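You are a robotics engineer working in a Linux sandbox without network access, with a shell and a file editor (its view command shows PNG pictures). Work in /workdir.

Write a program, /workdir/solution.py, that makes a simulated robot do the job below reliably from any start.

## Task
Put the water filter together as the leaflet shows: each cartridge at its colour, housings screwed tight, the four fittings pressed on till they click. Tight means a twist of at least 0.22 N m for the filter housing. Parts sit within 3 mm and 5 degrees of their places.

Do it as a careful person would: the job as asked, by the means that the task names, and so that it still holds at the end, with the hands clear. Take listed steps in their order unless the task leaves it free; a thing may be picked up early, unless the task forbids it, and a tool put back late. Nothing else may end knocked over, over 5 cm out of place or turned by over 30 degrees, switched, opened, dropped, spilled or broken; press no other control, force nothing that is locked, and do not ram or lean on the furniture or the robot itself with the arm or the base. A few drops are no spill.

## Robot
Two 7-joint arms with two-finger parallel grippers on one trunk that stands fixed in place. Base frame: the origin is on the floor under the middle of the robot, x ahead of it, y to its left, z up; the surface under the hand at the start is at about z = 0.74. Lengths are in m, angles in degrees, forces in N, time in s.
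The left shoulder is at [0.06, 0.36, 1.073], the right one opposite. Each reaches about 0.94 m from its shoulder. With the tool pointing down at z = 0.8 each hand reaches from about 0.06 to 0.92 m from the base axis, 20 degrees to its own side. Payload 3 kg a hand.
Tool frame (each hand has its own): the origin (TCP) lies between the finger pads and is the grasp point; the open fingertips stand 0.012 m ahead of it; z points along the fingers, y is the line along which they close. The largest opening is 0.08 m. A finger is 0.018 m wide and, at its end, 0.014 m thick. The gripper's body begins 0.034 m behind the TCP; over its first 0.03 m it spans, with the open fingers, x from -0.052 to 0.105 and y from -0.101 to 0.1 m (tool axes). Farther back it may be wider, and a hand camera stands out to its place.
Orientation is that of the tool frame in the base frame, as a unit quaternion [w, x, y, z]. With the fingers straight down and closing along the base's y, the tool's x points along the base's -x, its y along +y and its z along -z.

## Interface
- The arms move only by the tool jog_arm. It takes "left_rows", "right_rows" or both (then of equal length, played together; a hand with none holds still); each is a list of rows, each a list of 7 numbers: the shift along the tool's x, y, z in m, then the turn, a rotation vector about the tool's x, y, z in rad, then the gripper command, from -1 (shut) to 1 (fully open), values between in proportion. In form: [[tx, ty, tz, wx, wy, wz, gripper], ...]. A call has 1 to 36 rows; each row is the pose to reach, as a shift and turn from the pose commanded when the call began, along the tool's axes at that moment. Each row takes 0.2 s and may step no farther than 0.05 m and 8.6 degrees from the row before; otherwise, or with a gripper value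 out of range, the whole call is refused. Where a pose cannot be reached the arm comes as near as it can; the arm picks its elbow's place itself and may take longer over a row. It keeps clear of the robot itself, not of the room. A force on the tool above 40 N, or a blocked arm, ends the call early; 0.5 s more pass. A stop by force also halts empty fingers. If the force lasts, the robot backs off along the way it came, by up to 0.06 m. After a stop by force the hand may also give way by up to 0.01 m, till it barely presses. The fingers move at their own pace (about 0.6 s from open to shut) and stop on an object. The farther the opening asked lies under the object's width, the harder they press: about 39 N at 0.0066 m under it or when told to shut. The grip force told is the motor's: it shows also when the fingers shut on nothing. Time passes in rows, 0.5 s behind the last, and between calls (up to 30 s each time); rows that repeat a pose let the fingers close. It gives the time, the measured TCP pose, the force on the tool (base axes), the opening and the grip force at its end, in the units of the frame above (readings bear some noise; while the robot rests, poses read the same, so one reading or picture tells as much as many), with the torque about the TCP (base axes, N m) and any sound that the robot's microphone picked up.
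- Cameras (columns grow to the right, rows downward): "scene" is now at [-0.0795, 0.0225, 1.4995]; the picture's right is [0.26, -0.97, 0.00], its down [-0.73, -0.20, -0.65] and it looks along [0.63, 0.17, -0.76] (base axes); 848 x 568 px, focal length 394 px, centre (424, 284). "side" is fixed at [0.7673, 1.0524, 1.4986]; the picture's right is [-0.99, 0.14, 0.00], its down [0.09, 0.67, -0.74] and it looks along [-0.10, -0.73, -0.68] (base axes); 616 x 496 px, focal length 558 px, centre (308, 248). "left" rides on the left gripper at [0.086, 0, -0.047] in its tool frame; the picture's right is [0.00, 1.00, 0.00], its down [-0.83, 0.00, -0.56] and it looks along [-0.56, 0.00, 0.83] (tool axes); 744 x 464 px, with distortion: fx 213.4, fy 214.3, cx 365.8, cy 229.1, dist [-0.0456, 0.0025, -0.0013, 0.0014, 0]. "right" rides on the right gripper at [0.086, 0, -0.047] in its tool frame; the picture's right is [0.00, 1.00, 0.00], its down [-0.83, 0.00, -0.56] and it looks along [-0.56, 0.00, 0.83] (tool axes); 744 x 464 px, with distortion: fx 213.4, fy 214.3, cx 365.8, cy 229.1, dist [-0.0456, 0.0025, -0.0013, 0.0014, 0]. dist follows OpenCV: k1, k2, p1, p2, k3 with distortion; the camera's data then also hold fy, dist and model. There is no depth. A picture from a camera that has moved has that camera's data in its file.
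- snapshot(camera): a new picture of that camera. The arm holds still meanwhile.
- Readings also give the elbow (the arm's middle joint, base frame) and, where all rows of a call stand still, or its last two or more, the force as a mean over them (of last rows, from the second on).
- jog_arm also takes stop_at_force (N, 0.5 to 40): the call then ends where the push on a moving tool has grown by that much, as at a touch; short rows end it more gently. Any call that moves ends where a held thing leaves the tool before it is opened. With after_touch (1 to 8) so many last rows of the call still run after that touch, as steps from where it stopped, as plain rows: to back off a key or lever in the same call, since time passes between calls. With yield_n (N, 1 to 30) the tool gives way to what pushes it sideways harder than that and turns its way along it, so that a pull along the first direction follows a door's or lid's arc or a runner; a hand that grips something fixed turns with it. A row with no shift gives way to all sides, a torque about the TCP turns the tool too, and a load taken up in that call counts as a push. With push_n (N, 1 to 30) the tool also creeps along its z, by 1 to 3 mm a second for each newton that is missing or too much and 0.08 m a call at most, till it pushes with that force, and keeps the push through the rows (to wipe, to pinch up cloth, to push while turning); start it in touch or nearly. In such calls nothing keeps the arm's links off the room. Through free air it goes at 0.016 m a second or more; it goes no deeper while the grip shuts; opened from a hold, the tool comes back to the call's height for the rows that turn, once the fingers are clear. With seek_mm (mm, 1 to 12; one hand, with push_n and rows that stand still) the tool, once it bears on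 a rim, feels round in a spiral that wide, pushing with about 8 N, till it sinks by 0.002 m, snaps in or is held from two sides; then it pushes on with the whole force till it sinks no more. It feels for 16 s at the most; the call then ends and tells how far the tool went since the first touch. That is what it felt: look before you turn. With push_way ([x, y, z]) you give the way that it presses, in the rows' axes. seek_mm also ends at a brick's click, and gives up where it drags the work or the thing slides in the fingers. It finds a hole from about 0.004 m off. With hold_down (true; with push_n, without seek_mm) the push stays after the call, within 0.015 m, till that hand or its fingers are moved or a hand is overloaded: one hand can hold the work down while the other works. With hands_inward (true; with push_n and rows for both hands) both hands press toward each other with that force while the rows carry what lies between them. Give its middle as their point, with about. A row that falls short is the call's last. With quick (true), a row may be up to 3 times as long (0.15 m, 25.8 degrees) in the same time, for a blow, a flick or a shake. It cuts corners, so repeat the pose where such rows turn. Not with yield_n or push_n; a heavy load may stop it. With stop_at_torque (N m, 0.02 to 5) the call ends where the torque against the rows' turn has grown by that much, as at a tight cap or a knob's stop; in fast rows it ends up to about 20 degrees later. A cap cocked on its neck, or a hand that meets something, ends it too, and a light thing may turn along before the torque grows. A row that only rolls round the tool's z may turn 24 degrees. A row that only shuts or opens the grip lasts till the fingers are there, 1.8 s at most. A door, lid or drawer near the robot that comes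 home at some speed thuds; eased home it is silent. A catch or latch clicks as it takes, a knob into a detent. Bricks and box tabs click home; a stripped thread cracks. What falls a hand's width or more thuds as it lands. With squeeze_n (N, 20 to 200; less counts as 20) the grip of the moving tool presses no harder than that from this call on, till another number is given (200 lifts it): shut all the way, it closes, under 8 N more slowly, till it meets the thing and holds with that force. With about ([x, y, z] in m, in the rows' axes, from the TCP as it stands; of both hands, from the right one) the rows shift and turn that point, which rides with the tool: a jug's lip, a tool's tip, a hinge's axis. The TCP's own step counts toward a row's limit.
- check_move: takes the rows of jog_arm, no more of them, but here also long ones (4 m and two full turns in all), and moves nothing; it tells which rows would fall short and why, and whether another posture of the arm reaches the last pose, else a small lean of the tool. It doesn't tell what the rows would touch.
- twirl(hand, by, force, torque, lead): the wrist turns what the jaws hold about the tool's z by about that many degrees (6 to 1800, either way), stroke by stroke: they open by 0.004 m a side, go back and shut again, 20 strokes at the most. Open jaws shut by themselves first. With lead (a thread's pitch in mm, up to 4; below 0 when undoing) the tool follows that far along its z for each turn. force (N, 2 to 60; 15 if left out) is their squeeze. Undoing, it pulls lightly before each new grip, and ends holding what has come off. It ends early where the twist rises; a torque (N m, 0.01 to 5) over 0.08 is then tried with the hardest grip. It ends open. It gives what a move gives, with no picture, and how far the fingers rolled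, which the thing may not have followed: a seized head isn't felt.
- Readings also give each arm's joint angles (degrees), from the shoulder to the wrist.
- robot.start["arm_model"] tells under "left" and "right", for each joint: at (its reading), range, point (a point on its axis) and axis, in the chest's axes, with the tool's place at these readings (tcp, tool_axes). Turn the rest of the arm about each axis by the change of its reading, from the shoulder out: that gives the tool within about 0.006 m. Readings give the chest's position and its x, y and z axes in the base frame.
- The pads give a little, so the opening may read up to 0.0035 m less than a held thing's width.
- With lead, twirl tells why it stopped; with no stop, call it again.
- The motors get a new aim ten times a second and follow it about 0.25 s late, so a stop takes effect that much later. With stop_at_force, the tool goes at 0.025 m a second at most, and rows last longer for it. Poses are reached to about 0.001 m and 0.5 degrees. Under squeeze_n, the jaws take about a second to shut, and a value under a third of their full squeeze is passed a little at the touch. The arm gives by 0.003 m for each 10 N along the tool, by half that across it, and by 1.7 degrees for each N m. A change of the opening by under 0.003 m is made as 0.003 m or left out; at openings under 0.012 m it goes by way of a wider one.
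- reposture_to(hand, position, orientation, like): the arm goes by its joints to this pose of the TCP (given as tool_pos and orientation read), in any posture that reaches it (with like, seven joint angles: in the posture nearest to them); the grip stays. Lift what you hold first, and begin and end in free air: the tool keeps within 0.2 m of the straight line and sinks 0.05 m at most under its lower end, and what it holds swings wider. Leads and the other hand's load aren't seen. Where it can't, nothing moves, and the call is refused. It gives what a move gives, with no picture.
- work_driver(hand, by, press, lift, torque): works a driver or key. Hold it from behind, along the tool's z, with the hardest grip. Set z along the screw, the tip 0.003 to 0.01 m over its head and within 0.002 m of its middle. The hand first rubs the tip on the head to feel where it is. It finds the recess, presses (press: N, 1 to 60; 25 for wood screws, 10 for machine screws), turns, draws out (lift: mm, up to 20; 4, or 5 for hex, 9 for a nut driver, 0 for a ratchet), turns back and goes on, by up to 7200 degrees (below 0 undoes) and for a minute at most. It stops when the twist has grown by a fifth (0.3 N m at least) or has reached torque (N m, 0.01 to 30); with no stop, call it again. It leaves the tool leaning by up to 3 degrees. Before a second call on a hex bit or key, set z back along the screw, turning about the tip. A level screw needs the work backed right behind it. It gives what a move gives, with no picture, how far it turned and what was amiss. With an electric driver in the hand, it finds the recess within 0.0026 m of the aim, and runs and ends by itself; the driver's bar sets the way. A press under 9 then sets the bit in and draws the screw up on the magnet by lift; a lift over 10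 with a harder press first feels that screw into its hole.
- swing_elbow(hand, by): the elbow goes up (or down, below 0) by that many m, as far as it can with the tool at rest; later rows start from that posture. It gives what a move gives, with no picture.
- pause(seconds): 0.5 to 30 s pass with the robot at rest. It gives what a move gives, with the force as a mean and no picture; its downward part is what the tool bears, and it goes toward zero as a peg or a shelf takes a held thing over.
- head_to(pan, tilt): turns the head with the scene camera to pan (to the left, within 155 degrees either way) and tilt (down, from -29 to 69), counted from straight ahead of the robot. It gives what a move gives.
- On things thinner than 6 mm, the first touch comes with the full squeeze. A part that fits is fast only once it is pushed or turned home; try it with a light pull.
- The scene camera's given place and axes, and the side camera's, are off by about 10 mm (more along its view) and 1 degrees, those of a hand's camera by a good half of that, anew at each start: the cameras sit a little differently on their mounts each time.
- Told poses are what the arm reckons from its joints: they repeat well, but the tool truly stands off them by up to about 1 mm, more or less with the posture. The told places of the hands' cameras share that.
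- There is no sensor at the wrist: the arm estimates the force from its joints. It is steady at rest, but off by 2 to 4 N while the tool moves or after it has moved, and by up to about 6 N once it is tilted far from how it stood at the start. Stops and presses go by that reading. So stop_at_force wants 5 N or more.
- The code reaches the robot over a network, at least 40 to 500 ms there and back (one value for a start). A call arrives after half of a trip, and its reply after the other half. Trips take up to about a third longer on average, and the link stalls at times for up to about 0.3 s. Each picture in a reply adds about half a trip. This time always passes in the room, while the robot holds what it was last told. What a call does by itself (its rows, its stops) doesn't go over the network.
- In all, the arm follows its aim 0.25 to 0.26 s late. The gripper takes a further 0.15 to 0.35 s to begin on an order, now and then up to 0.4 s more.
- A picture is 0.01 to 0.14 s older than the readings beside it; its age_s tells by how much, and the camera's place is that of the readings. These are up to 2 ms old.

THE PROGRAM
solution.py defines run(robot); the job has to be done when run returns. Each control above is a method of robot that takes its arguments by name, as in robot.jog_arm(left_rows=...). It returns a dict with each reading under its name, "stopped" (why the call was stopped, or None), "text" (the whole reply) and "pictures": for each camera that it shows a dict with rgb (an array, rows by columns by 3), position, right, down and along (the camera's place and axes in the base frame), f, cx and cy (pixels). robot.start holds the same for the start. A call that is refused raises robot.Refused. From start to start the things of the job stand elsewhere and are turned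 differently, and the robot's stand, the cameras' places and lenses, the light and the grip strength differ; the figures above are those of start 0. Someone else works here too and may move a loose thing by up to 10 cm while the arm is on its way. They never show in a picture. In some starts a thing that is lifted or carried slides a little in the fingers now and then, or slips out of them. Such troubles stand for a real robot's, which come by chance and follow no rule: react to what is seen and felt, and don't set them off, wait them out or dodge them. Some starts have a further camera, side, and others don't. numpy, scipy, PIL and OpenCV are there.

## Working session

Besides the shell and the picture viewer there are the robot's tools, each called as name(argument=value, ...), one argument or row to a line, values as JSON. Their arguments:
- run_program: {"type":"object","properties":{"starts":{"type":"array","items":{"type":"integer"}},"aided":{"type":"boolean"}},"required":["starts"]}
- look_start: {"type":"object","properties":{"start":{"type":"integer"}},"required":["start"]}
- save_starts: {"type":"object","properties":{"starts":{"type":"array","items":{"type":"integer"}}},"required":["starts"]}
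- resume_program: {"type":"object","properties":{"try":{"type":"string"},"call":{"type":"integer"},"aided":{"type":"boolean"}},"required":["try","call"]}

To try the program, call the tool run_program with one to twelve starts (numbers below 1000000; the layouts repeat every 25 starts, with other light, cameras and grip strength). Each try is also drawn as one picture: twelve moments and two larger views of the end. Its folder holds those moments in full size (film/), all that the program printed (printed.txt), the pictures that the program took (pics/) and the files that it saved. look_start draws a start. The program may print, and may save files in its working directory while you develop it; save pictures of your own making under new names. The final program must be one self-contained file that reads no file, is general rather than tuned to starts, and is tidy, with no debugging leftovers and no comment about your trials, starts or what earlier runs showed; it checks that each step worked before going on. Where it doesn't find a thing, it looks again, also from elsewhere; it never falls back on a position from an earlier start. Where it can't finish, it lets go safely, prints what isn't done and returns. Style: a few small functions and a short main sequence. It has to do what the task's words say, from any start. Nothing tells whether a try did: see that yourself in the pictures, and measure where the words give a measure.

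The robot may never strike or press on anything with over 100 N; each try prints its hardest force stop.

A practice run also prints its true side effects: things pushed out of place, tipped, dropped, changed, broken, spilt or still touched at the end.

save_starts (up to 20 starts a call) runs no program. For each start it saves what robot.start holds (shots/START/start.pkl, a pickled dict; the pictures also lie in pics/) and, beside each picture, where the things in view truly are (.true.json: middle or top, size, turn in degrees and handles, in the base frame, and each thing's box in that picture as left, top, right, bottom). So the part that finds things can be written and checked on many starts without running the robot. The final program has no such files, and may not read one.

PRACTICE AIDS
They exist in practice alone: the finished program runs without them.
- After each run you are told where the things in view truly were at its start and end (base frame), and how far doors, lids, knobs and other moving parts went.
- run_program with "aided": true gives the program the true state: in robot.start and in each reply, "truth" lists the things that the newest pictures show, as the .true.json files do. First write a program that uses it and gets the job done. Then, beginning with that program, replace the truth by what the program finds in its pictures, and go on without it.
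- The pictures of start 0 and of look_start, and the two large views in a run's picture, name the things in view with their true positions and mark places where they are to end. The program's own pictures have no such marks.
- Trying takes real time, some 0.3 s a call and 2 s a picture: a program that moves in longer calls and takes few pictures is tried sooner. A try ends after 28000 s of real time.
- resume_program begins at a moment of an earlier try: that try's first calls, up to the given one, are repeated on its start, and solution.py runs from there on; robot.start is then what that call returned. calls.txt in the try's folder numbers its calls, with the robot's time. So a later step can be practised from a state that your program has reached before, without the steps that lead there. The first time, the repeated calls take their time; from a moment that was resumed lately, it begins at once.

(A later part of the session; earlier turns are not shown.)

```bash
cd /workdir; cat src/e_steps.py dev/log.py lg.sh
```

```text
# ---------------------------------------------------------------- taking and putting

FEELERS = sorted((0.0011 * (i * heading(0) + j * heading(60)) for i in range(-3, 4) for j in range(-3, 4)),
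                 key=lambda offset: (round(np.linalg.norm(offset), 5), bearing(offset)))[:31]


def approach(job, part):
    """Comes down over a part, looking on the way; plans anew if it is not where it was."""
    for _ in range(5):
        way, known = plan(job, part), part.place
        job.arm.jaws = (way.grip[5] + part.kind.play) / 0.04 - 1
        for height in (0.11, 0.045):
            travel(job, lifted(grasp_pose(way.at(part), way.grip), height))
            view = job.look()
            if not (sight(part, [view], part.place) or spot(job, part, [view], known, 0.13, known[3] + np.arange(-40, 41, 10))):
                survey(job, [part])
                break
            if np.linalg.norm((part.place - known)[:3]) > 0.008:
                break
        else:
            if way.spot is not None and part.kind.keyed:
                way.spot = job.spare_spots(part)[0]
            return way
    raise Trouble("it does not stay in one place")


def take(job, part):
    """Grips a part and lifts it clear."""
    arm, way = job.arm, approach(job, part)
    place = way.at(part)
    pose = grasp_pose(place, way.grip)
    go(arm, lifted(pose, 0.035))
    if not arm.move(pose, speed=0.025, stop_at_force=8) and arm.position[2] > pose[2] + 0.002:
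        raise Trouble("the fingers met something")
    origin = (place[:3] - arm.position) @ arm.axes
    origin[1] = (place[:3] - pose[:3]) @ tool_axes(pose)[:, 1]
    if abs(arm.grip(0, squeeze_n=20 if part.kind is SEAL else 200) - way.grip[5]) > 0.003:
        raise Trouble("the grip missed")
    side = tool_axes(pose)[:2, 1]
    place = np.r_[place[:4], side * (side @ place[4:])]  # the jaws straighten it between them
    job.load, part.left = (part, origin, tool_axes(pose).T @ place_axes(place)), place
    go(arm, lifted(pose, 0.02), speed=0.03)
    return way


def load_place(job):
    _, origin, axes = job.load
    axes = job.arm.axes @ axes
    tilt = Rotation.align_vectors([axes[:, 2]], [UP])[0]
    yaw = bearing(tilt.inv().apply(axes[:, 0]))
    return np.array([*(job.arm.position + job.arm.axes @ origin), yaw, *tilt.as_rotvec(degrees=True)[:2]])


def carry_pose(job, place):
    """The pose that holds the load upright at a place."""
    _, origin, axes = job.load
    pose = np.array([0, 0, 0, 0, np.degrees(np.arctan2(-axes[0, 2], -axes[2, 2]))])
    pose[3] = place[3] - bearing(tool_axes(pose) @ axes[:, 0])
    pose[:3] = place[:3] - tool_axes(pose) @ origin
    return pose


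def sight_load(job, view):
    """Measures how the load sits in the jaws."""
    part, guess = job.load[0], load_place(job)
    place = refine([view], part.kind.outline, guess, [0.004, 0.004, 0.004, 0, 4, 4], (10, 6, 4, 2, 1.5, 1.5))
    return ((place - guess)[:3] @ job.arm.axes * 1000).round(1), (place - guess)[4:].round(1), round(float(support(view, part.kind.outline, place)), 2)


def align(job, part, way):
    """Carries the load to just over where it goes; gives the pose that it has there."""
    def home():
        place = job.seat(part) if way.spot is None else way.spot
        return carry_pose(job, place if part.kind.keyed and way.spot is None else facing(place, way.put_yaw))

    for _ in range(5):
        for height in (0.05, 0.012):
            travel(job, lifted(home(), part.kind.entry + height))
            view = job.look()
            sight_load(job, view)
            if way.spot is None and not sight_base(job, view):
                break
        else:
            return home()
    raise Trouble("the base does not stay in one place")


def press(arm, pose, force, speed=0.008):
    """Pushes down on a pose till the force is there; gives the height that is left over it."""
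    arm.move(lifted(pose, -0.004 - force / 1500), speed=speed, stop_at_force=force)
    if not arm.stopped:
        go(arm, lifted(pose, 0.002))
    elif "force" not in arm.stopped:
        raise Trouble(arm.stopped)
    return arm.position[2] - pose[2]


def feel_in(arm, home, entry, force, slack):
    """Lowers the load till it is within the slack of home, trying round the spot where it meets a rim."""
    for offset in FEELERS:
        pose = home + np.r_[offset, 0, 0]
        go(arm, lifted(pose, entry + 0.004), speed=0.05)
        if press(arm, pose, force, 0.012) < slack:
            return pose
        go(arm, lifted(arm.pose, entry + 0.004 + home[2] - arm.position[2]), speed=0.05)
    raise Trouble("it does not go in")


def let_go(job, rise=0.04, play=RELEASE):
    job.arm.grip(job.arm.width + play)
    job.load = None
    go(job.arm, lifted(job.arm.pose, rise), speed=0.08)


def fit_seal(job, part, home):
    """Lays the seal on its collar, centres it between the fingers and strips it down with their tips."""
    arm = job.arm
    arm.move(lifted(home, 0.0148), speed=0.02, stop_at_force=8)
    let_go(job, 0.03, SEAL.play)
    arm.jaws = 0.066 / 0.04 - 1
    travel(job, job.over_base([*part.seat[:2], 0.046, -90, 0]))
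    sight_base(job, job.look())
    for count, azimuth in enumerate((-90, -135, -45, -90)):
        pose = job.over_base([*part.seat[:2], 0.0163, azimuth, 0])
        go(arm, lifted(pose, 0.018))
        if count:
            arm.grip(0.066)
            arm.move(lifted(pose, 0.008), speed=0.02, stop_at_force=8)
            arm.grip(0.056)
            arm.grip(0.062)
            go(arm, lifted(pose, 0.018))
        arm.grip(0.0495)
        left = press(arm, pose, 22, 0.012)
        go(arm, lifted(pose, 0.03))
        if left < 0.002:
            return
    raise Trouble("it does not go down the collar")


def fit_cartridge(job, part, home):
    feel_in(job.arm, home, part.kind.entry, 32, 0.008)
    let_go(job, play=0.01)


def fit_housing(job, part, home):
    """Sets the housing on its collar and screws it down in short strokes."""
    arm = job.arm
    arm.move(lifted(home, 0.02), speed=0.025, stop_at_force=8)
    feel_in(arm, home, 0.014, 8, 0.0135)
    turn = 0
    for _ in range(16):
        start = job.over_base([*part.seat[:2], 0.096, -32, 0])
        arm.grip(0.068)
        job.load = None
        go(arm, start, spin=110, quick=True)
        if abs(arm.grip(0) - HOUSING.grips[0, 5]) > 0.003:
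            raise Trouble("the grip missed")
        arm.move(arm.pose - [0, 0, 0, 116, 0], spin=100 if turn < 680 else 25, push_n=10, stop_at_torque=0.5)
        stroke = wrapped(start[3] - arm.pose[3])
        turn += stroke
        if arm.stopped and stroke < 6:
            break
    else:
        raise Trouble("it does not come tight")
    let_go(job, play=0.012)
    return turn


def fit_fitting(job, part, home):
    arm = job.arm
    pose = feel_in(arm, home, part.kind.entry, 8, 0.006)
    outward = np.r_[heading(bearing(pose[:3] - arm.shoulder)), 0, 0]
    for slant in (0.0015, 0, 0.003, -0.0015, 0.0015, 0):
        press(arm, pose + slant * outward, 33)
        if "snap" in arm.heard:
            break
    else:
        raise Trouble("it does not click")
    if part.kind is STOPPER:  # draws the inlet end nearer, which makes room to fit the elbow
        go(arm, arm.pose - 0.028 * outward, speed=0.02)
        go(arm, arm.pose + 0.001 * outward)
    let_go(job)


def install(job, part):
    for _ in range(3):
        way = take(job, part)
        home = align(job, part, way)
        job.arm.heard = ""
        if way.spot is None:
            {SEAL: fit_seal, HOUSING: fit_housing, **dict.fromkeys(CARTRIDGES.values(), fit_cartridge)}.get(part.kind, fit_fitting)(job, part, home)
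            part.fitted = True
            return
        feel_in(job.arm, home, part.kind.entry, 8, 0.006)
        part.place = facing(way.spot, way.put_yaw)
        let_go(job)


def run(robot):
    other = Arm(robot, "right")
    other.move(lifted(other.pose, 0.08))
    other.move(np.array([0.35, -0.4, 1.15, 0, 0]))
    job = Job(robot)
    survey(job, job.parts, calibrate(job))
    for step in job.steps:
        for part in sorted(step, key=lambda part: np.linalg.norm(part.place[:3] - job.arm.shoulder)):
            install(job, part)
    travel(job, OVERVIEWS[0])

# ================= development logging (not part of the final program)
import pickle, functools, traceback, time
np.set_printoptions(precision=4, suppress=True, linewidth=200)
_L = open('log.txt', 'w'); _S = dict(n=0, snaps=[], truth=None, job=None, clock=0, seen={}, part=None)
def log(*a): print('%4d %5.0f' % (_S['n'], _S['clock']), *a, file=_L, flush=True)
class _R:
    def __init__(s, r): s.r, s.start, s.Refused = r, r.start, r.Refused
    def __getattr__(s, k):
        def f(**kw):
            o = getattr(s.r, k)(**kw); _S['n'] += 1; _S['clock'] = o.get('clock', _S['clock']); _S['last'] = o
            h = [l for l in o.get('text', '').splitlines() if l.startswith('heard')]
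            if o.get('stopped') or h: log('   ', k, {a: b for a, b in kw.items() if 'rows' not in a}, (o.get('stopped') or '').split('hand): ')[-1][:48], h, np.array(o.get('left_tool_pos', [])), o.get('left_ft_force'), o.get('left_gripper_width'))
            return o
        return f
NAMES = {'seal': 'housing seal', 'housing': 'filter housing', 'yellow cartridge': 'sediment', 'black cartridge': 'carbon', 'green cartridge': 'mineral', 'base': 'filter base'}
def true_of(kind, p):
    T = [t for t in _S['truth'] or [] if NAMES.get(kind.name, kind.name) in t['name']]
    if not T: return ''
    t = min(T, key=lambda t: np.linalg.norm(np.array(t['centre'][:2]) - p[:2]))
    c = placed(np.array({'elbow': [.0055, 0, .018], 'spout': [.0165, 0, .054], 'base': [-.004, 0, -.009], 'seal': [0, 0, 0], 'housing': [0, 0, .054], 'stopper': [0, 0, .0135], 'knob': [0, 0, .0095]}.get(kind.name, [0, 0, .045])), p)
    return 'err %s yaw %s tilt %s' % (((c - t['centre']) * 1000).round(1), round(wrapped(p[3] - t['yaw'] - (180 if kind is BASE else 270)), 1) if kind.keyed else '-', t['tilt'])
_look = Job.look
def _look2(job):
    v = _look(job); o = _S['last']; _S['job'] = job; _S['truth'] = o.get('truth'); v.n = _S['n']
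    d = {k: x for k, x in o['pictures']['left'].items()}
    _S['snaps'].append(dict(d, n=_S['n'], tool=(job.arm.position, job.arm.axes), w=job.arm.width, truth=o.get('truth'), mount=job.mount.copy(), base=job.base, part=_S['part'] and _S['part'].kind.name,
                            place=_S['part'] and _S['part'].place, load=job.load and load_place(job)))
    for t in o.get('truth') or []:
        old = _S['seen'].setdefault(t['name'], [])
        if not any(np.linalg.norm(np.array(t['centre']) - c) < .004 for c in old):
            if len(old) >= (3 if 'housing' in t['name'] else 1) and not (_S['part'] and NAMES.get(_S['part'].kind.name, _S['part'].kind.name) in t['name'] and (job.load or _S.get('put'))):
                log('MOVED', t['name'], t['centre'], t['yaw'], t['tilt'], 'from', min(old, key=lambda c: np.linalg.norm(np.array(t['centre']) - c)))
            old.append(t['centre'])
    return v
Job.look = _look2
def wrap(name, after=None, before=None):
    f = globals()[name]
    @functools.wraps(f)
    def g(*a, **k):
        if before: before(*a, **k)
        r = f(*a, **k)
        if after: after(r, *a, **k)
        return r
    globals()[name] = g
wrap('calibrate', lambda r, job: log('calibrated', job.mount, job.base, true_of(BASE, job.base), [round(support(v, base_outline, job.base), 2) for v in r]))
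wrap('sight', lambda r, part, views, guess: log('  sight', part.kind.name, r, part.place if r else guess, 'sup %.2f' % max(support(v, part.kind.outline, part.place if r else guess) for v in views), true_of(part.kind, part.place if r else guess)))
wrap('sight_base', lambda r, job, v: log('  base', r, job.base[:4], 'sup %.2f' % support(v, base_outline, job.base), true_of(BASE, job.base)))
wrap('plan', lambda r, job, part: log('  plan', r.grip, round(r.pick_yaw), r.spot, round(r.put_yaw)))
wrap('press', lambda r, arm, pose, force, *a: log('  press', force, 'left %.1f' % (r * 1000), arm.force))
wrap('take', lambda r, job, part: log('  taken', job.arm.width, job.load[1]), lambda job, part: _S.update(put=False))
wrap('fit_housing', lambda r, *a: log('  turned', r))
wrap('align', lambda *a: _S.update(put=True))
wrap('sight_load', lambda r, job, v: log('  load', *r, 'w', job.arm.width, 'sup %.2f' % support(v, job.load[0].kind.outline, load_place(job)), true_of(job.load[0].kind, load_place(job))))
wrap('install', None, lambda job, part: (_S.update(part=part), log('=====', part.kind.name, part.seat)))
_install = install
def install(job, part):
    if part.kind.name.split()[-1] in SKIP:
        part.fitted, part.left = True, None; job.ghosts = getattr(job, 'ghosts', []) + posts_of(part.kind, part.place); return
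    try: _install(job, part)
    except Trouble as t:
        log('TROUBLE', t); print(part.kind.name, t); job.look(); job.arm.grip(min(job.arm.width + .012, .08)); job.load = None; job.arm.move(lifted(job.arm.pose, .06)); job.look()
_posts = Job.posts; Job.posts = lambda s, but=None: _posts(s, but) + getattr(s, 'ghosts', [])
_spare = Job.spare_spots; Job.spare_spots = lambda s, p: [x for x in _spare(s, p) if x is not None]
SKIP = ()
_run = run
def run(robot):
    try: _run(_R(robot))
    except Exception: log(traceback.format_exc()); print(traceback.format_exc()[-200:])
    if _S['job']: print('fitted', sum(p.fitted for p in _S['job'].parts))
    pickle.dump(_S['snaps'], open('views.pkl', 'wb'))
#!/bin/bash
sed -E 's/stopped in row [0-9]+ \(left hand\): //; s/the force on the tool changed[^[]*/TOUCH /; s/the torque grew[^[]*/TORQUE /; s/np.int64//g; s/Plan\(grip=array//; s/ +/ /g; s/jog_arm //; s/stop_at_//' /workdir/runs/$1*/log.txt | cut -c1-${2:-150}
```

run_program(
  starts=[0,4,14,21],
  aided=true,
)

```text
start 0: the program ran to its end; ended at 748 s after 439 calls; force stops 1, the hardest at 41 N; side effects: none; picture: runs/025_start0/film.png
truly, at the start (base frame, m): filter base middle [0.675, 0.276, 0.765], turned -139.0 degrees; housing seal middle [0.612, 0.443, 0.758], turned -133.0 degrees; sediment cartridge middle [0.839, 0.479, 0.785], turned -147.0 degrees; housing seal middle [0.558, 0.384, 0.758], turned -133.0 degrees; carbon cartridge middle [0.915, 0.525, 0.785], turned -112.0 degrees; housing seal middle [0.503, 0.326, 0.758], turned -133.0 degrees; mineral cartridge middle [0.89, 0.431, 0.785], turned -127.0 degrees; filter housing middle [0.52, 0.078, 0.794], turned -131.0 degrees; filter housing middle [0.423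, 0.189, 0.794], turned -155.0 degrees; filter housing middle [0.355, 0.102, 0.794], turned -108.0 degrees; spout middle [0.856, 0.651, 0.801], turned -144.0 degrees; tap knob middle [0.734, 0.538, 0.758], turned -144.0 degrees; inlet elbow middle [0.816, 0.605, 0.766], turned -144.0 degrees; drain stopper middle [0.775, 0.568, 0.762], turned -144.0 degrees; feeder leaflet middle [0.651, -0.015, 0.873], turned 45.0 degrees; seal board middle [0.558, 0.384, 0.749], turned -133.0 degrees
truly, at the end (base frame, m): filter base middle [0.655, 0.271, 0.765], turned -136.0 degrees; housing seal middle [0.659, 0.274, 0.776], turned -150.0 degrees; sediment cartridge middle [0.722, 0.334, 0.819], turned -154.0 degrees; housing seal middle [0.723, 0.335, 0.776], turned -109.0 degrees; carbon cartridge middle [0.658, 0.273, 0.83], turned -29.0 degrees; housing seal middle [0.595, 0.213, 0.776], turned -121.0 degrees; mineral cartridge middle [0.575, 0.336, 0.765], turned 80.0 degrees; filter housing middle [0.45, 0.031, 0.768], turned -55.0 degrees; filter housing middle [0.722, 0.335, 0.832], turned 41.0 degrees; filter housing middle [0.594, 0.213, 0.832], turned 102.0 degrees; spout middle [0.544, 0.158, 0.828], turned -136.0 degrees; tap knob middle [0.676, 0.38, 0.752], turned 61.0 degrees; inlet elbow middle [0.815, 0.606, 0.766], turned -145.0 degrees; drain stopper middle [0.756, 0.4, 0.788], turned 117.0 degrees; seal board middle [0.559, 0.384, 0.749], turned -133.0 degrees; fittings board middle [0.798, 0.587, 0.751], turned -145.0 degrees
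seal it does not go down the collar
green cartridge stopped in row 3 (left hand): the force on the tool passed its limit at 41 N (the readings are from after the stop); the commanded pose is now the measured one
black cartridge stopped in row 3 (left hand): the arm was blocked; the commanded pose is now the measured one
housing stopped in row 5 (left hand): the held thing left the tool; the commanded pose is now the measured one
elbow the hand finds no room
knob the base does not stay in one place
fitted 7

start 4: the program ran to its end; ended at 654 s after 439 calls; force stops 0; side effects: none; picture: runs/025_start4/film.png
truly, at the start (base frame, m): filter base middle [0.655, 0.279, 0.765], turned -134.0 degrees; housing seal middle [0.595, 0.393, 0.758], turned -141.0 degrees; sediment cartridge middle [0.856, 0.453, 0.785], turned -137.0 degrees; housing seal middle [0.533, 0.342, 0.758], turned -141.0 degrees; carbon cartridge middle [0.936, 0.608, 0.785], turned -128.0 degrees; housing seal middle [0.472, 0.291, 0.758], turned -141.0 degrees; mineral cartridge middle [0.878, 0.513, 0.785], turned -124.0 degrees; filter housing middle [0.496, 0.091, 0.794], turned -142.0 degrees; filter housing middle [0.427, 0.203, 0.794], turned -110.0 degrees; filter housing middle [0.4, 0.005, 0.794], turned -140.0 degrees; spout middle [0.826, 0.679, 0.801], turned -137.0 degrees; tap knob middle [0.719, 0.552, 0.758], turned -137.0 degrees; inlet elbow middle [0.791, 0.628, 0.766], turned -137.0 degrees; drain stopper middle [0.755, 0.586, 0.762], turned -137.0 degrees; feeder leaflet middle [0.651, -0.015, 0.873], turned 45.0 degrees; seal board middle [0.534, 0.342, 0.749], turned -140.0 degrees
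truly, at the end (base frame, m): filter base middle [0.637, 0.272, 0.765], turned -131.0 degrees; housing seal middle [0.583, 0.208, 0.776], turned -156.0 degrees; sediment cartridge middle [0.698, 0.342, 0.819], turned 156.0 degrees; housing seal middle [0.64, 0.275, 0.776], turned -166.0 degrees; carbon cartridge middle [0.641, 0.275, 0.819], turned -174.0 degrees; housing seal middle [0.698, 0.342, 0.776], turned 166.0 degrees; mineral cartridge middle [0.82, 0.468, 0.759], turned -52.0 degrees; filter housing middle [0.583, 0.208, 0.832], turned 5.0 degrees; filter housing middle [0.64, 0.275, 0.832], turned 91.0 degrees; filter housing middle [0.697, 0.342, 0.832], turned -34.0 degrees; spout middle [0.825, 0.681, 0.8], turned -138.0 degrees; tap knob middle [0.516, 0.168, 0.784], turned -157.0 degrees; inlet elbow middle [0.75, 0.588, 0.766], turned -99.0 degrees; drain stopper middle [0.725, 0.411, 0.788], turned 163.0 degrees; seal board middle [0.536, 0.346, 0.749], turned -141.0 degrees; fittings board middle [0.777, 0.607, 0.751], turned -137.0 degrees
green cartridge stopped in row 5 (left hand): the held thing left the tool; the commanded pose is now the measured one
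elbow the grip missed
spout the grip missed
fitted 10

start 14: the program ran to its end; ended at 871 s after 556 calls; force stops 3, the hardest at 48 N; side effects: none; picture: runs/025_start14/film.png
truly, at the start (base frame, m): filter base middle [0.683, 0.292, 0.765], turned -137.0 degrees; housing seal middle [0.608, 0.384, 0.758], turned -152.0 degrees; sediment cartridge middle [0.82, 0.483, 0.785], turned -128.0 degrees; housing seal middle [0.537, 0.346, 0.758], turned -152.0 degrees; carbon cartridge middle [0.927, 0.619, 0.785], turned -145.0 degrees; housing seal middle [0.467, 0.308, 0.758], turned -152.0 degrees; mineral cartridge middle [0.951, 0.495, 0.785], turned -137.0 degrees; filter housing middle [0.49, 0.023, 0.794], turned -136.0 degrees; filter housing middle [0.386, 0.175, 0.794], turned -117.0 degrees; filter housing middle [0.375, 0.062, 0.794], turned -123.0 degrees; spout middle [0.825, 0.671, 0.801], turned -136.0 degrees; tap knob middle [0.719, 0.544, 0.758], turned -136.0 degrees; inlet elbow middle [0.791, 0.62, 0.766], turned -136.0 degrees; drain stopper middle [0.755, 0.578, 0.762], turned -136.0 degrees; feeder leaflet middle [0.651, -0.015, 0.873], turned 45.0 degrees; seal board middle [0.537, 0.346, 0.749], turned -152.0 degrees
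truly, at the end (base frame, m): filter base middle [0.662, 0.29, 0.765], turned -134.0 degrees; housing seal middle [0.604, 0.23, 0.776], turned -173.0 degrees; sediment cartridge middle [0.727, 0.356, 0.819], turned -136.0 degrees; housing seal middle [0.727, 0.356, 0.776], turned 172.0 degrees; carbon cartridge middle [0.666, 0.294, 0.819], turned -73.0 degrees; housing seal middle [0.665, 0.292, 0.776], turned -169.0 degrees; mineral cartridge middle [0.605, 0.23, 0.819], turned 156.0 degrees; filter housing middle [0.665, 0.293, 0.832], turned 14.0 degrees; filter housing middle [0.726, 0.356, 0.832], turned 83.0 degrees; filter housing middle [0.604, 0.23, 0.832], turned 73.0 degrees; spout middle [0.556, 0.173, 0.828], turned -135.0 degrees; tap knob middle [0.535, 0.194, 0.785], turned 113.0 degrees; inlet elbow middle [0.605, 0.346, 0.765], turned -67.0 degrees; drain stopper middle [0.758, 0.423, 0.788], turned 153.0 degrees; seal board middle [0.539, 0.345, 0.749], turned -151.0 degrees; fittings board middle [0.777, 0.6, 0.751], turned -137.0 degrees
seal it does not go down the collar
seal it does not go down the collar
elbow the base does not stay in one place
knob it does not click
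fitted 9

start 21: the program ran to its end; ended at 898 s after 504 calls; force stops 0; side effects: wf seal2 on the floor; wf housing2 on the floor; picture: runs/025_start21/film.png
truly, at the start (base frame, m): filter base middle [0.683, 0.268, 0.765], turned -140.0 degrees; housing seal middle [0.58, 0.387, 0.758], turned -141.0 degrees; sediment cartridge middle [0.836, 0.501, 0.785], turned -119.0 degrees; housing seal middle [0.518, 0.337, 0.758], turned -141.0 degrees; carbon cartridge middle [0.894, 0.555, 0.785], turned -140.0 degrees; housing seal middle [0.456, 0.286, 0.758], turned -141.0 degrees; mineral cartridge middle [0.946, 0.518, 0.785], turned -115.0 degrees; filter housing middle [0.512, 0.09, 0.794], turned -167.0 degrees; filter housing middle [0.379, 0.19, 0.794], turned -123.0 degrees; filter housing middle [0.435, 0.047, 0.794], turned -141.0 degrees; spout middle [0.817, 0.615, 0.801], turned -144.0 degrees; tap knob middle [0.695, 0.503, 0.758], turned -144.0 degrees; inlet elbow middle [0.777, 0.569, 0.766], turned -144.0 degrees; drain stopper middle [0.735, 0.533, 0.762], turned -144.0 degrees; feeder leaflet middle [0.651, -0.015, 0.873], turned 45.0 degrees; seal board middle [0.518, 0.337, 0.749], turned -141.0 degrees
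truly, at the end (base frame, m): filter base middle [0.663, 0.263, 0.765], turned -137.0 degrees; housing seal middle [0.67, 0.266, 0.787], turned -174.0 degrees; sediment cartridge middle [0.731, 0.326, 0.819], turned -136.0 degrees; housing seal middle [0.602, 0.206, 0.776], turned -179.0 degrees; carbon cartridge middle [0.666, 0.266, 0.819], turned -168.0 degrees; housing seal middle [1.324, -0.55, 0.028], turned -54.0 degrees; mineral cartridge middle [0.602, 0.206, 0.819], turned -163.0 degrees; filter housing middle [0.669, 0.268, 0.846], turned 125.0 degrees; filter housing middle [0.73, 0.326, 0.833], turned 82.0 degrees; filter housing middle [0.215, -0.535, 0.028], turned 164.0 degrees; spout middle [0.55, 0.152, 0.828], turned -137.0 degrees; tap knob middle [0.531, 0.173, 0.784], turned 94.0 degrees; inlet elbow middle [0.62, 0.232, 0.787], turned 49.0 degrees; drain stopper middle [0.765, 0.391, 0.788], turned 115.0 degrees; seal board middle [0.521, 0.338, 0.749], turned -141.0 degrees; fittings board middle [0.76, 0.551, 0.751], turned -144.0 degrees
seal stopped in row 3 (left hand): the held thing left the tool; the commanded pose is now the measured one
seal it does not go down the collar
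housing stopped in row 5 (left hand): the held thing left the tool; the commanded pose is now the measured one
housing it does not go in
elbow the base does not stay in one place
fitted 8
```

```bash
cd /workdir; ./lg.sh 025_start0 170 | grep -v "sight \| base True" | head -150
```

```text
 11 23 calibrated [ 0.0013 -0.0035 -0.0005 -0.0005 0.0017 0.005 ] [ 0.6782 0.2788 0.774 40.9803 0. 0. ] err [0.2 0.2 0. ] yaw -0.0 tilt 0 [np.float32(0.54), np.float32(0.
 17 34 ===== seal [-0.088, 0, 0.002, 0]
 17 34 plan [0. 0. 0. 0.0261 0.0103 0.0046] -70 None -60
 24 47 {'force': 8} TOUCH [] [0.5288 0.3338 0.7702] [-2.5, -0.5, -1.4] 0.0128
 26 50 taken 0.0047 [ 0.0005 -0.0261 0.0119]
 29 54 load [ 0.7 1.9 -1.1] [ 0.5 -0.3] 0.94 w 0.0047 sup 0.71 err [-1.1 0. 0. ] yaw - tilt 0
 31 56 load [ 0.6 1.6 -1.6] [ 0.4 -0.3] 0.94 w 0.0047 sup 0.78 err [-1.2 0.5 0. ] yaw - tilt 0
 40 70 {'force': 22} TOUCH [] [0.612 0.2212 0.8022] [-3.0, 0.7, 0.4] 0.0508
 40 70 press 22 left 11.9 [-3. 0.7 0.4]
 49 85 {'force': 22} TOUCH [] [0.6113 0.2208 0.7959] [-1.9, -0.3, -0.8] 0.0493
 49 85 press 22 left 5.6 [-1.9 -0.3 -0.8]
 58 101 {'force': 22} TOUCH [] [0.6122 0.221 0.795 ] [-1.8, -0.6, 0.8] 0.0493
 58 101 press 22 left 4.7 [-1.8 -0.6 0.8]
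 67 116 {'force': 22} TOUCH [] [0.6124 0.221 0.7938] [-1.6, 0.3, -1.2] 0.0495
 67 116 press 22 left 3.5 [-1.6 0.3 -1.2]
 68 118 TROUBLE it does not go down the collar
 72 121 ===== seal [0.088, 0, 0.002, 0]
 72 121 plan [0. 0. 0. 0.0261 0.0103 0.0046] -70 None -50
 80 134 taken 0.0047 [ 0. -0.0261 0.0116]
 84 139 load [ 1.2 1.4 -1. ] [ 0.4 -0.4] 0.95 w 0.0047 sup 0.88 err [-0.2 -0.4 0.5] yaw - tilt 0
 86 141 load [ 1. 1.3 -0.6] [-0. -0.3] 0.96 w 0.0047 sup 0.90 err [-0. 0.1 0.2] yaw - tilt 0
 96 157 {'force': 22} TOUCH [] [0.7457 0.3363 0.8045] [-1.2, -1.0, 2.2] 0.0481
 96 157 press 22 left 14.2 [-1.2 -1. 2.2]
 105 172 {'force': 22} TOUCH [] [0.7458 0.3362 0.7904] [-1.8, -0.3, 2.7] 0.0488
 105 172 press 22 left 0.1 [-1.8 -0.3 2.7]
 106 174 ===== seal [0.0, 0, 0.002, 0]
 106 174 plan [0. 0. 0. 0.0261 0.0103 0.0046] -30 None -50
 109 178 MOVED housing seal [0.745, 0.336, 0.776] -112.0 0 from [0.745, 0.337, 0.788]
 113 185 {'force': 8} TOUCH [] [0.6264 0.4662 0.77 ] [-1.8, -0.6, 1.1] 0.0137
 115 189 taken 0.0043 [-0. -0.0261 0.0119]
 118 192 load [ 1.2 1.6 -1.3] [ 0.7 -0.5] 0.97 w 0.0043 sup 0.89 err [-0.9 -0.3 -0.5] yaw - tilt 0
 120 194 load [ 1. 1.5 -1. ] [ 0.6 -0.1] 0.97 w 0.0043 sup 0.89 err [-0.1 -0.2 0.1] yaw - tilt 0
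 129 209 {'force': 22} TOUCH [] [0.6793 0.2781 0.7905] [-0.1, -2.4, 1.5] 0.0506
 129 209 press 22 left 0.2 [-0.1 -2.4 1.5]
 130 211 ===== yellow cartridge [0.088, 0, 0, 0]
 130 211 plan [0. 0. 0. 0. 0.08 0.0376] -40 None -50
 133 215 MOVED housing seal [0.679, 0.279, 0.776] -153.0 0 from [0.679, 0.279, 0.785]
 139 225 taken 0.0378 [-0.0004 0. 0.0804]
 143 230 load [ 0.6 -0.1 -0.5] [-0.1 0. ] 0.61 w 0.0378 sup 0.62 err [0. 0.1 0.3] yaw - tilt 0
 145 232 load [ 0.4 -0. -0.9] [-0.2 0.1] 0.7 w 0.0378 sup 0.67 err [-0.2 0.5 -0.4] yaw - tilt 0
 147 238 {'force': 32} TOUCH [] [0.7458 0.3368 0.8543] [-1.1, -2.7, 2.8] 0.0378
 147 238 press 32 left -0.1 [-1.1 -2.7 2.8]
 149 241 ===== green cartridge [-0.088, 0, 0, 0]
 149 241 plan [ 0. 15. 0. 0. 0.08 0.0376] 0 None -60
 152 246 MOVED sediment cartridge [0.746, 0.336, 0.819] -157.0 0 from [0.745, 0.336, 0.847]
 158 256 taken 0.0365 [0.0207 0. 0.0774]
 162 262 load [-6.2 1.9 -2.7] [ 2.1 -0.6] 0.18 w 0.0365 sup 0.02 err [-6.6 10.5 17.5] yaw - tilt 18
 164 264 load [-6.6 -1.3 -0.7] [0.2 3.5] 0.23 w 0.0365 sup 0.01 err [-6.5 10.7 16.4] yaw - tilt 18
 165 266 {} the force on the tool passed its limit at 41 N ( [] [0.6135 0.2226 0.8847] [-2.1, 0.4, 2.5] 0.0365
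 165 266 TROUBLE the force on the tool passed its limit at 41 N (the readings are from after the stop); the commanded pose is now the measured one
 169 269 ===== black cartridge [0.0, 0, 0, 0]
 169 269 plan [ 0. -35. 0. 0. 0.08 0.0376] -140 None -60
 177 285 taken 0.0378 [-0.0455 0. 0.0656]
 181 292 load [-0.7 -0.6 1. ] [0. 0.5] 0.68 w 0.0378 sup 0.64 err [1. 0.5 0.6] yaw - tilt 1
 183 294 load [-0.5 -0.6 0.8] [0. 0.5] 0.64 w 0.0378 sup 0.62 err [ 0.3 0.7 -0.4] yaw - tilt 1
 185 297 {'force': 32} the arm was blocked; the commanded pose is now t [] [0.6789 0.2791 0.8718] [-2.8, -1.4, 0.1] 0.0378
 185 297 TROUBLE the arm was blocked; the commanded pose is now the measured one
 189 300 ===== housing [-0.088, 0, 0.004, 0]
 189 300 plan [0. 0. 0. 0. 0.088 0.0543] -90 None -60
 191 304 MOVED feeder leaflet [0.656, -0.019, 0.873] 44.0 0 from [0.651, -0.015, 0.873]
 197 314 taken 0.0544 [0.0003 0. 0.0881]
 200 318 load [ 0.4 -0.1 -1.3] [0. 0.1] 0.52 w 0.0544 sup 0.43 err [ 1.1 0. -0.4] yaw - tilt 0
 202 320 load [ 0.3 -0.2 -0.5] [0.1 0.1] 0.48 w 0.0544 sup 0.48 err [ 0.5 0. -0.7] yaw - tilt 0
 205 328 {'force': 8} TOUCH [] [0.612 0.2209 0.8764] [-1.1, -1.0, -0.7] 0.0544
 205 328 press 8 left 10.3 [-1.1 -1. -0.7]
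 238 405 {'push_n': 10, 'torque': 0.5} TORQUE [] [0.6119 0.2209 0.8691] [-1.0, -1.4, -0.1] 0.0545
 242 412 {'push_n': 10, 'torque': 0.5} TORQUE [] [0.6133 0.2214 0.8697] [-0.1, 0.3, -1.2] 0.0545
 244 415 turned 908.1090657702106
 244 415 ===== housing [0.088, 0, 0.004, 0]
 244 415 plan [0. 0. 0. 0. 0.088 0.0543] -70 None -50
 247 419 MOVED filter housing [0.612, 0.221, 0.832] 100.0 0 from [0.612, 0.221, 0.932]
 253 429 taken 0.0544 [-0.0004 0. 0.0886]
 256 434 load [ 0.4 -0.6 -0.8] [-0.2 0.4] 0.44 w 0.0544 sup 0.43 err [ 1.1 -0.5 -0.6] yaw - tilt 0
 258 436 load [ 0.8 -0.4 -0.9] [-0.1 0.3] 0.4 w 0.0544 sup 0.45 err [ 0.8 -0.8 -0.3] yaw - tilt 0
 261 444 {'force': 8} TOUCH [] [0.7445 0.337 0.8768] [-2.3, -1.0, 0.6] 0.0542
 261 444 press 8 left 10.2 [-2.3 -1. 0.6]
 294 518 {'push_n': 10, 'torque': 0.5} TORQUE [] [0.7447 0.3366 0.8682] [-0.7, -0.9, -0.2] 0.0536
 298 524 {'push_n': 10, 'torque': 0.5} TORQUE [] [0.7462 0.3372 0.8699] [-1.3, -2.3, -0.1] 0.0536
 300 528 turned 910.3310572882793
 300 528 ===== housing [0.0, 0, 0.004, 0]
 300 528 plan [0. 0. 0. 0. 0.088 0.0543] -70 None -90
 303 532 MOVED filter housing [0.744, 0.337, 0.832] 39.0 0 from [0.744, 0.337, 0.931]
 309 542 taken 0.0542 [0.0003 0. 0.088 ]
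 310 543 {} the held thing left the tool; the commanded pose ['heard: thud'] [0.5211 0.0771 0.9822] [-1.5, -2.2, -0.3] 0.0
 310 543 TROUBLE the held thing left the tool; the commanded pose is now the measured one
 314 547 ===== stopper [0.158, 0.0237, 0, 0]
 314 547 plan [ 0. 20. 0. 0. 0.027 0.0165] -20 None -120
 323 563 taken 0.0167 [0.0098 0. 0.0253]
 327 570 load [-1.9 -0. 3.4] [ 3.9 -3. ] 0.46 w 0.0167 sup 0.24 err [-0.4 0.2 0.6] yaw - tilt 0
 329 572 load [-1.8 -0. 3.2] [ 3.4 -2.5] 0.46 w 0.0167 sup 0.23 err [-0.1 -0.2 1.3] yaw - tilt 0
 331 577 {'force': 8} TOUCH ['heard: snap'] [0.7811 0.4008 0.8026] [-1.6, -1.6, -2.0] 0.0167
 331 577 press 8 left 1.5 [-1.6 -1.6 -2. ]
 332 580 {'force': 33} TOUCH [] [0.7821 0.4009 0.8024] [-2.0, -2.2, 1.1] 0.0167
 332 580 press 33 left 1.3 [-2. -2.2 1.1]
 336 588 ===== elbow [0.158, -0.0223, 0, 90]
 336 588 TROUBLE the hand finds no room
 337 588 MOVED filter base [0.657, 0.27, 0.765] -136.0 0 from [0.675, 0.276, 0.765]
 337 588 MOVED housing seal [0.66, 0.273, 0.776] -149.0 0 from [0.679, 0.279, 0.776]
 337 588 MOVED sediment cartridge [0.722, 0.333, 0.819] -154.0 1 from [0.746, 0.336, 0.819]
 337 588 MOVED housing seal [0.723, 0.334, 0.776] -109.0 0 from [0.745, 0.336, 0.776]
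 337 588 MOVED carbon cartridge [0.66, 0.271, 0.83] -28.0 1 from [0.678, 0.277, 0.83]
 337 588 MOVED housing seal [0.597, 0.211, 0.776] -120.0 0 from [0.612, 0.22, 0.779]
 337 588 MOVED filter housing [0.722, 0.334, 0.832] 42.0 0 from [0.744, 0.337, 0.832]
 337 588 MOVED filter housing [0.596, 0.211, 0.832] 103.0 0 from [0.612, 0.221, 0.832]
 337 588 MOVED drain stopper [0.756, 0.4, 0.788] 117.0 0 from [0.781, 0.401, 0.812]
 340 592 ===== knob [-0.162, 0.0238, 0, 0]
 340 592 plan [ 0. 15. 0. 0. 0.018 0.024] -30 None 30
 350 609 taken 0.0238 [0.0044 0. 0.0173]
 354 616 load [-3.3 -0.1 3.8] [-3.2 3.7] 0.44 w 0.0238 sup 0.44 err [ 0.7 -0.1 0.2] yaw - tilt 0
 357 620 base False [ 0.6597 0.2732 0.774 44.346 ] sup 0.31 err [-0.1 0.4 0. ] yaw 0.3 tilt 0
 360 625 load [-3.1 0.1 4.3] [-2.1 5.6] 0.38 w 0.0236 sup 0.44 err [-0.2 0.1 0.5] yaw - tilt 0
 362 627 load [-3.3 0.4 3.8] [-1.3 4.8] 0.54 w 0.0236 sup 0.50 err [0. 0. 0.4] yaw - tilt 0
 365 632 base False [ 0.6595 0.273 0.774 44.3465] sup 0.18 err [-0.4 0.3 0. ] yaw 0.3 tilt 0
 368 637 load [-0.8 0.4 0.9] [-0.5 1.1] 0.46 w 0.0236 sup 0.33 err [-0.3 -0.4 0.1] yaw - tilt 1
 370 639 load [-3.5 0.2 3.7] [-1.5 5.2] 0.49 w 0.0236 sup 0.39 err [0.4 0.2 0.8] yaw - tilt 0
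 373 644 base False [ 0.6597 0.2733 0.774 44.327 ] sup 0.17 err [-0.2 0.5 0. ] yaw 0.3 tilt 0
 376 648 load [-1.2 0.5 2.7] [-0.7 5.7] 0.31 w 0.0236 sup 0.44 err [-0. -0.2 0.5] yaw - tilt 1
 378 650 load [-3.2 0.6 3.4] [-1.1 4.7] 0.49 w 0.0236 sup 0.39 err [ 0.4 -0.5 0.7] yaw - tilt 1
 381 655 base False [ 0.6595 0.273 0.774 44.3276] sup 0.17 err [-0.3 0.2 0. ] yaw 0.3 tilt 0
 384 660 load [0.1 0.7 1.2] [0.9 0.1] 0.47 w 0.0236 sup 0.50 err [-0.4 -0.5 1.8] yaw - tilt 1
 386 662 load [0.7 0.3 1. ] [ 0.3 -0.3] 0.52 w 0.0236 sup 0.49 err [0.1 0.1 1.4] yaw - tilt 1
 389 667 base False [ 0.6594 0.2733 0.774 44.356 ] sup 0.16 err [-0.4 0.5 0. ] yaw 0.4 tilt 0
 389 667 TROUBLE the base does not stay in one place
 391 670 {} ['heard: thud'] [0.5808 0.3605 1.0598] [-1.1, -1.0, -1.1] 0.0355
 393 671 MOVED tap knob [0.676, 0.38, 0.752] 61.0 88 from [0.734, 0.538, 0.758]
 393 671 ===== spout [-0.162, -0.022, 0, 90]
 393 671 plan [-90. 20. 0.0184 0. 0.088 0.047 ] 125 [ 0.7743 0.5717 0.748 0. -0. -0. ] 110
 401 686 taken 0.0457 [ 0.0302 -0.0184 0.0827]
 405 691 load [ 2. 1.2 -1. ] [-0.1 4. ] 0.35 w 0.0457 sup 0.33 err [ 0.6 -1. -0.3] yaw -0.3 tilt 5
 407 693 load [ 0.7 0.8 -0.2] [-0.4 1.6] 0.31 w 0.0457 sup 0.32 err [ 0.7 -1.2 -0. ] yaw -0.2 tilt 5
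 409 697 {'force': 8} TOUCH [] [0.7784 0.5912 0.8491] [-2.3, -1.2, -1.2] 0.0457
 409 697 press 8 left 13.4 [-2.3 -1.2 -1.2]
 412 701 {'force': 8} TOUCH [] [0.7782 0.5895 0.8488] [-2.4, -1.2, 0.9] 0.0457
 412 701 press 8 left 13.1 [-2.4 -1.2 0.9]
 415 706 {'force': 8} TOUCH [] [0.7792 0.5898 0.8362] [-2.8, -2.0, -0.5] 0.0457
 415 706 press 8 left 0.5 [-2.8 -2. -0.5]
 417 710 plan [180. 0. 0.014 0. 0.098 0.0101] 110 None 134
 420 715 MOVED spout [0.767, 0.59, 0.8] -159.0 6 from [0.772, 0.588, 0.828]
 426 724 taken 0.0103 [-0.0138 0. 0.0983]
 430 731 load [-0. -1.1 0.1] [-1.4 2.1] -0.06 w 0.0103 sup -0.11 err [ 2.9 -2.5 1.7] yaw 0.5 tilt 6
 432 733 load [0.7 0.9 0.6] [-1.3 0.6] -0.02 w 0.0103 sup -0.05 err [ 2.4 -2.4 1.3] yaw 0.5 tilt 6
 434 738 {'force': 8} TOUCH [] [0.5494 0.154 0.8733] [-2.5, -2.3, -0.1] 0.0103
 434 738 press 8 left 1.1 [-2.5 -2.3 -0.1]
 435 741 {'force': 33} TOUCH ['heard: snap'] [0.5513 0.1513 0.8722] [-5.2, -1.7, 0.9] 0.0103
 435 741 press 33 left 0.0 [-5.2 -1.7 0.9]
```

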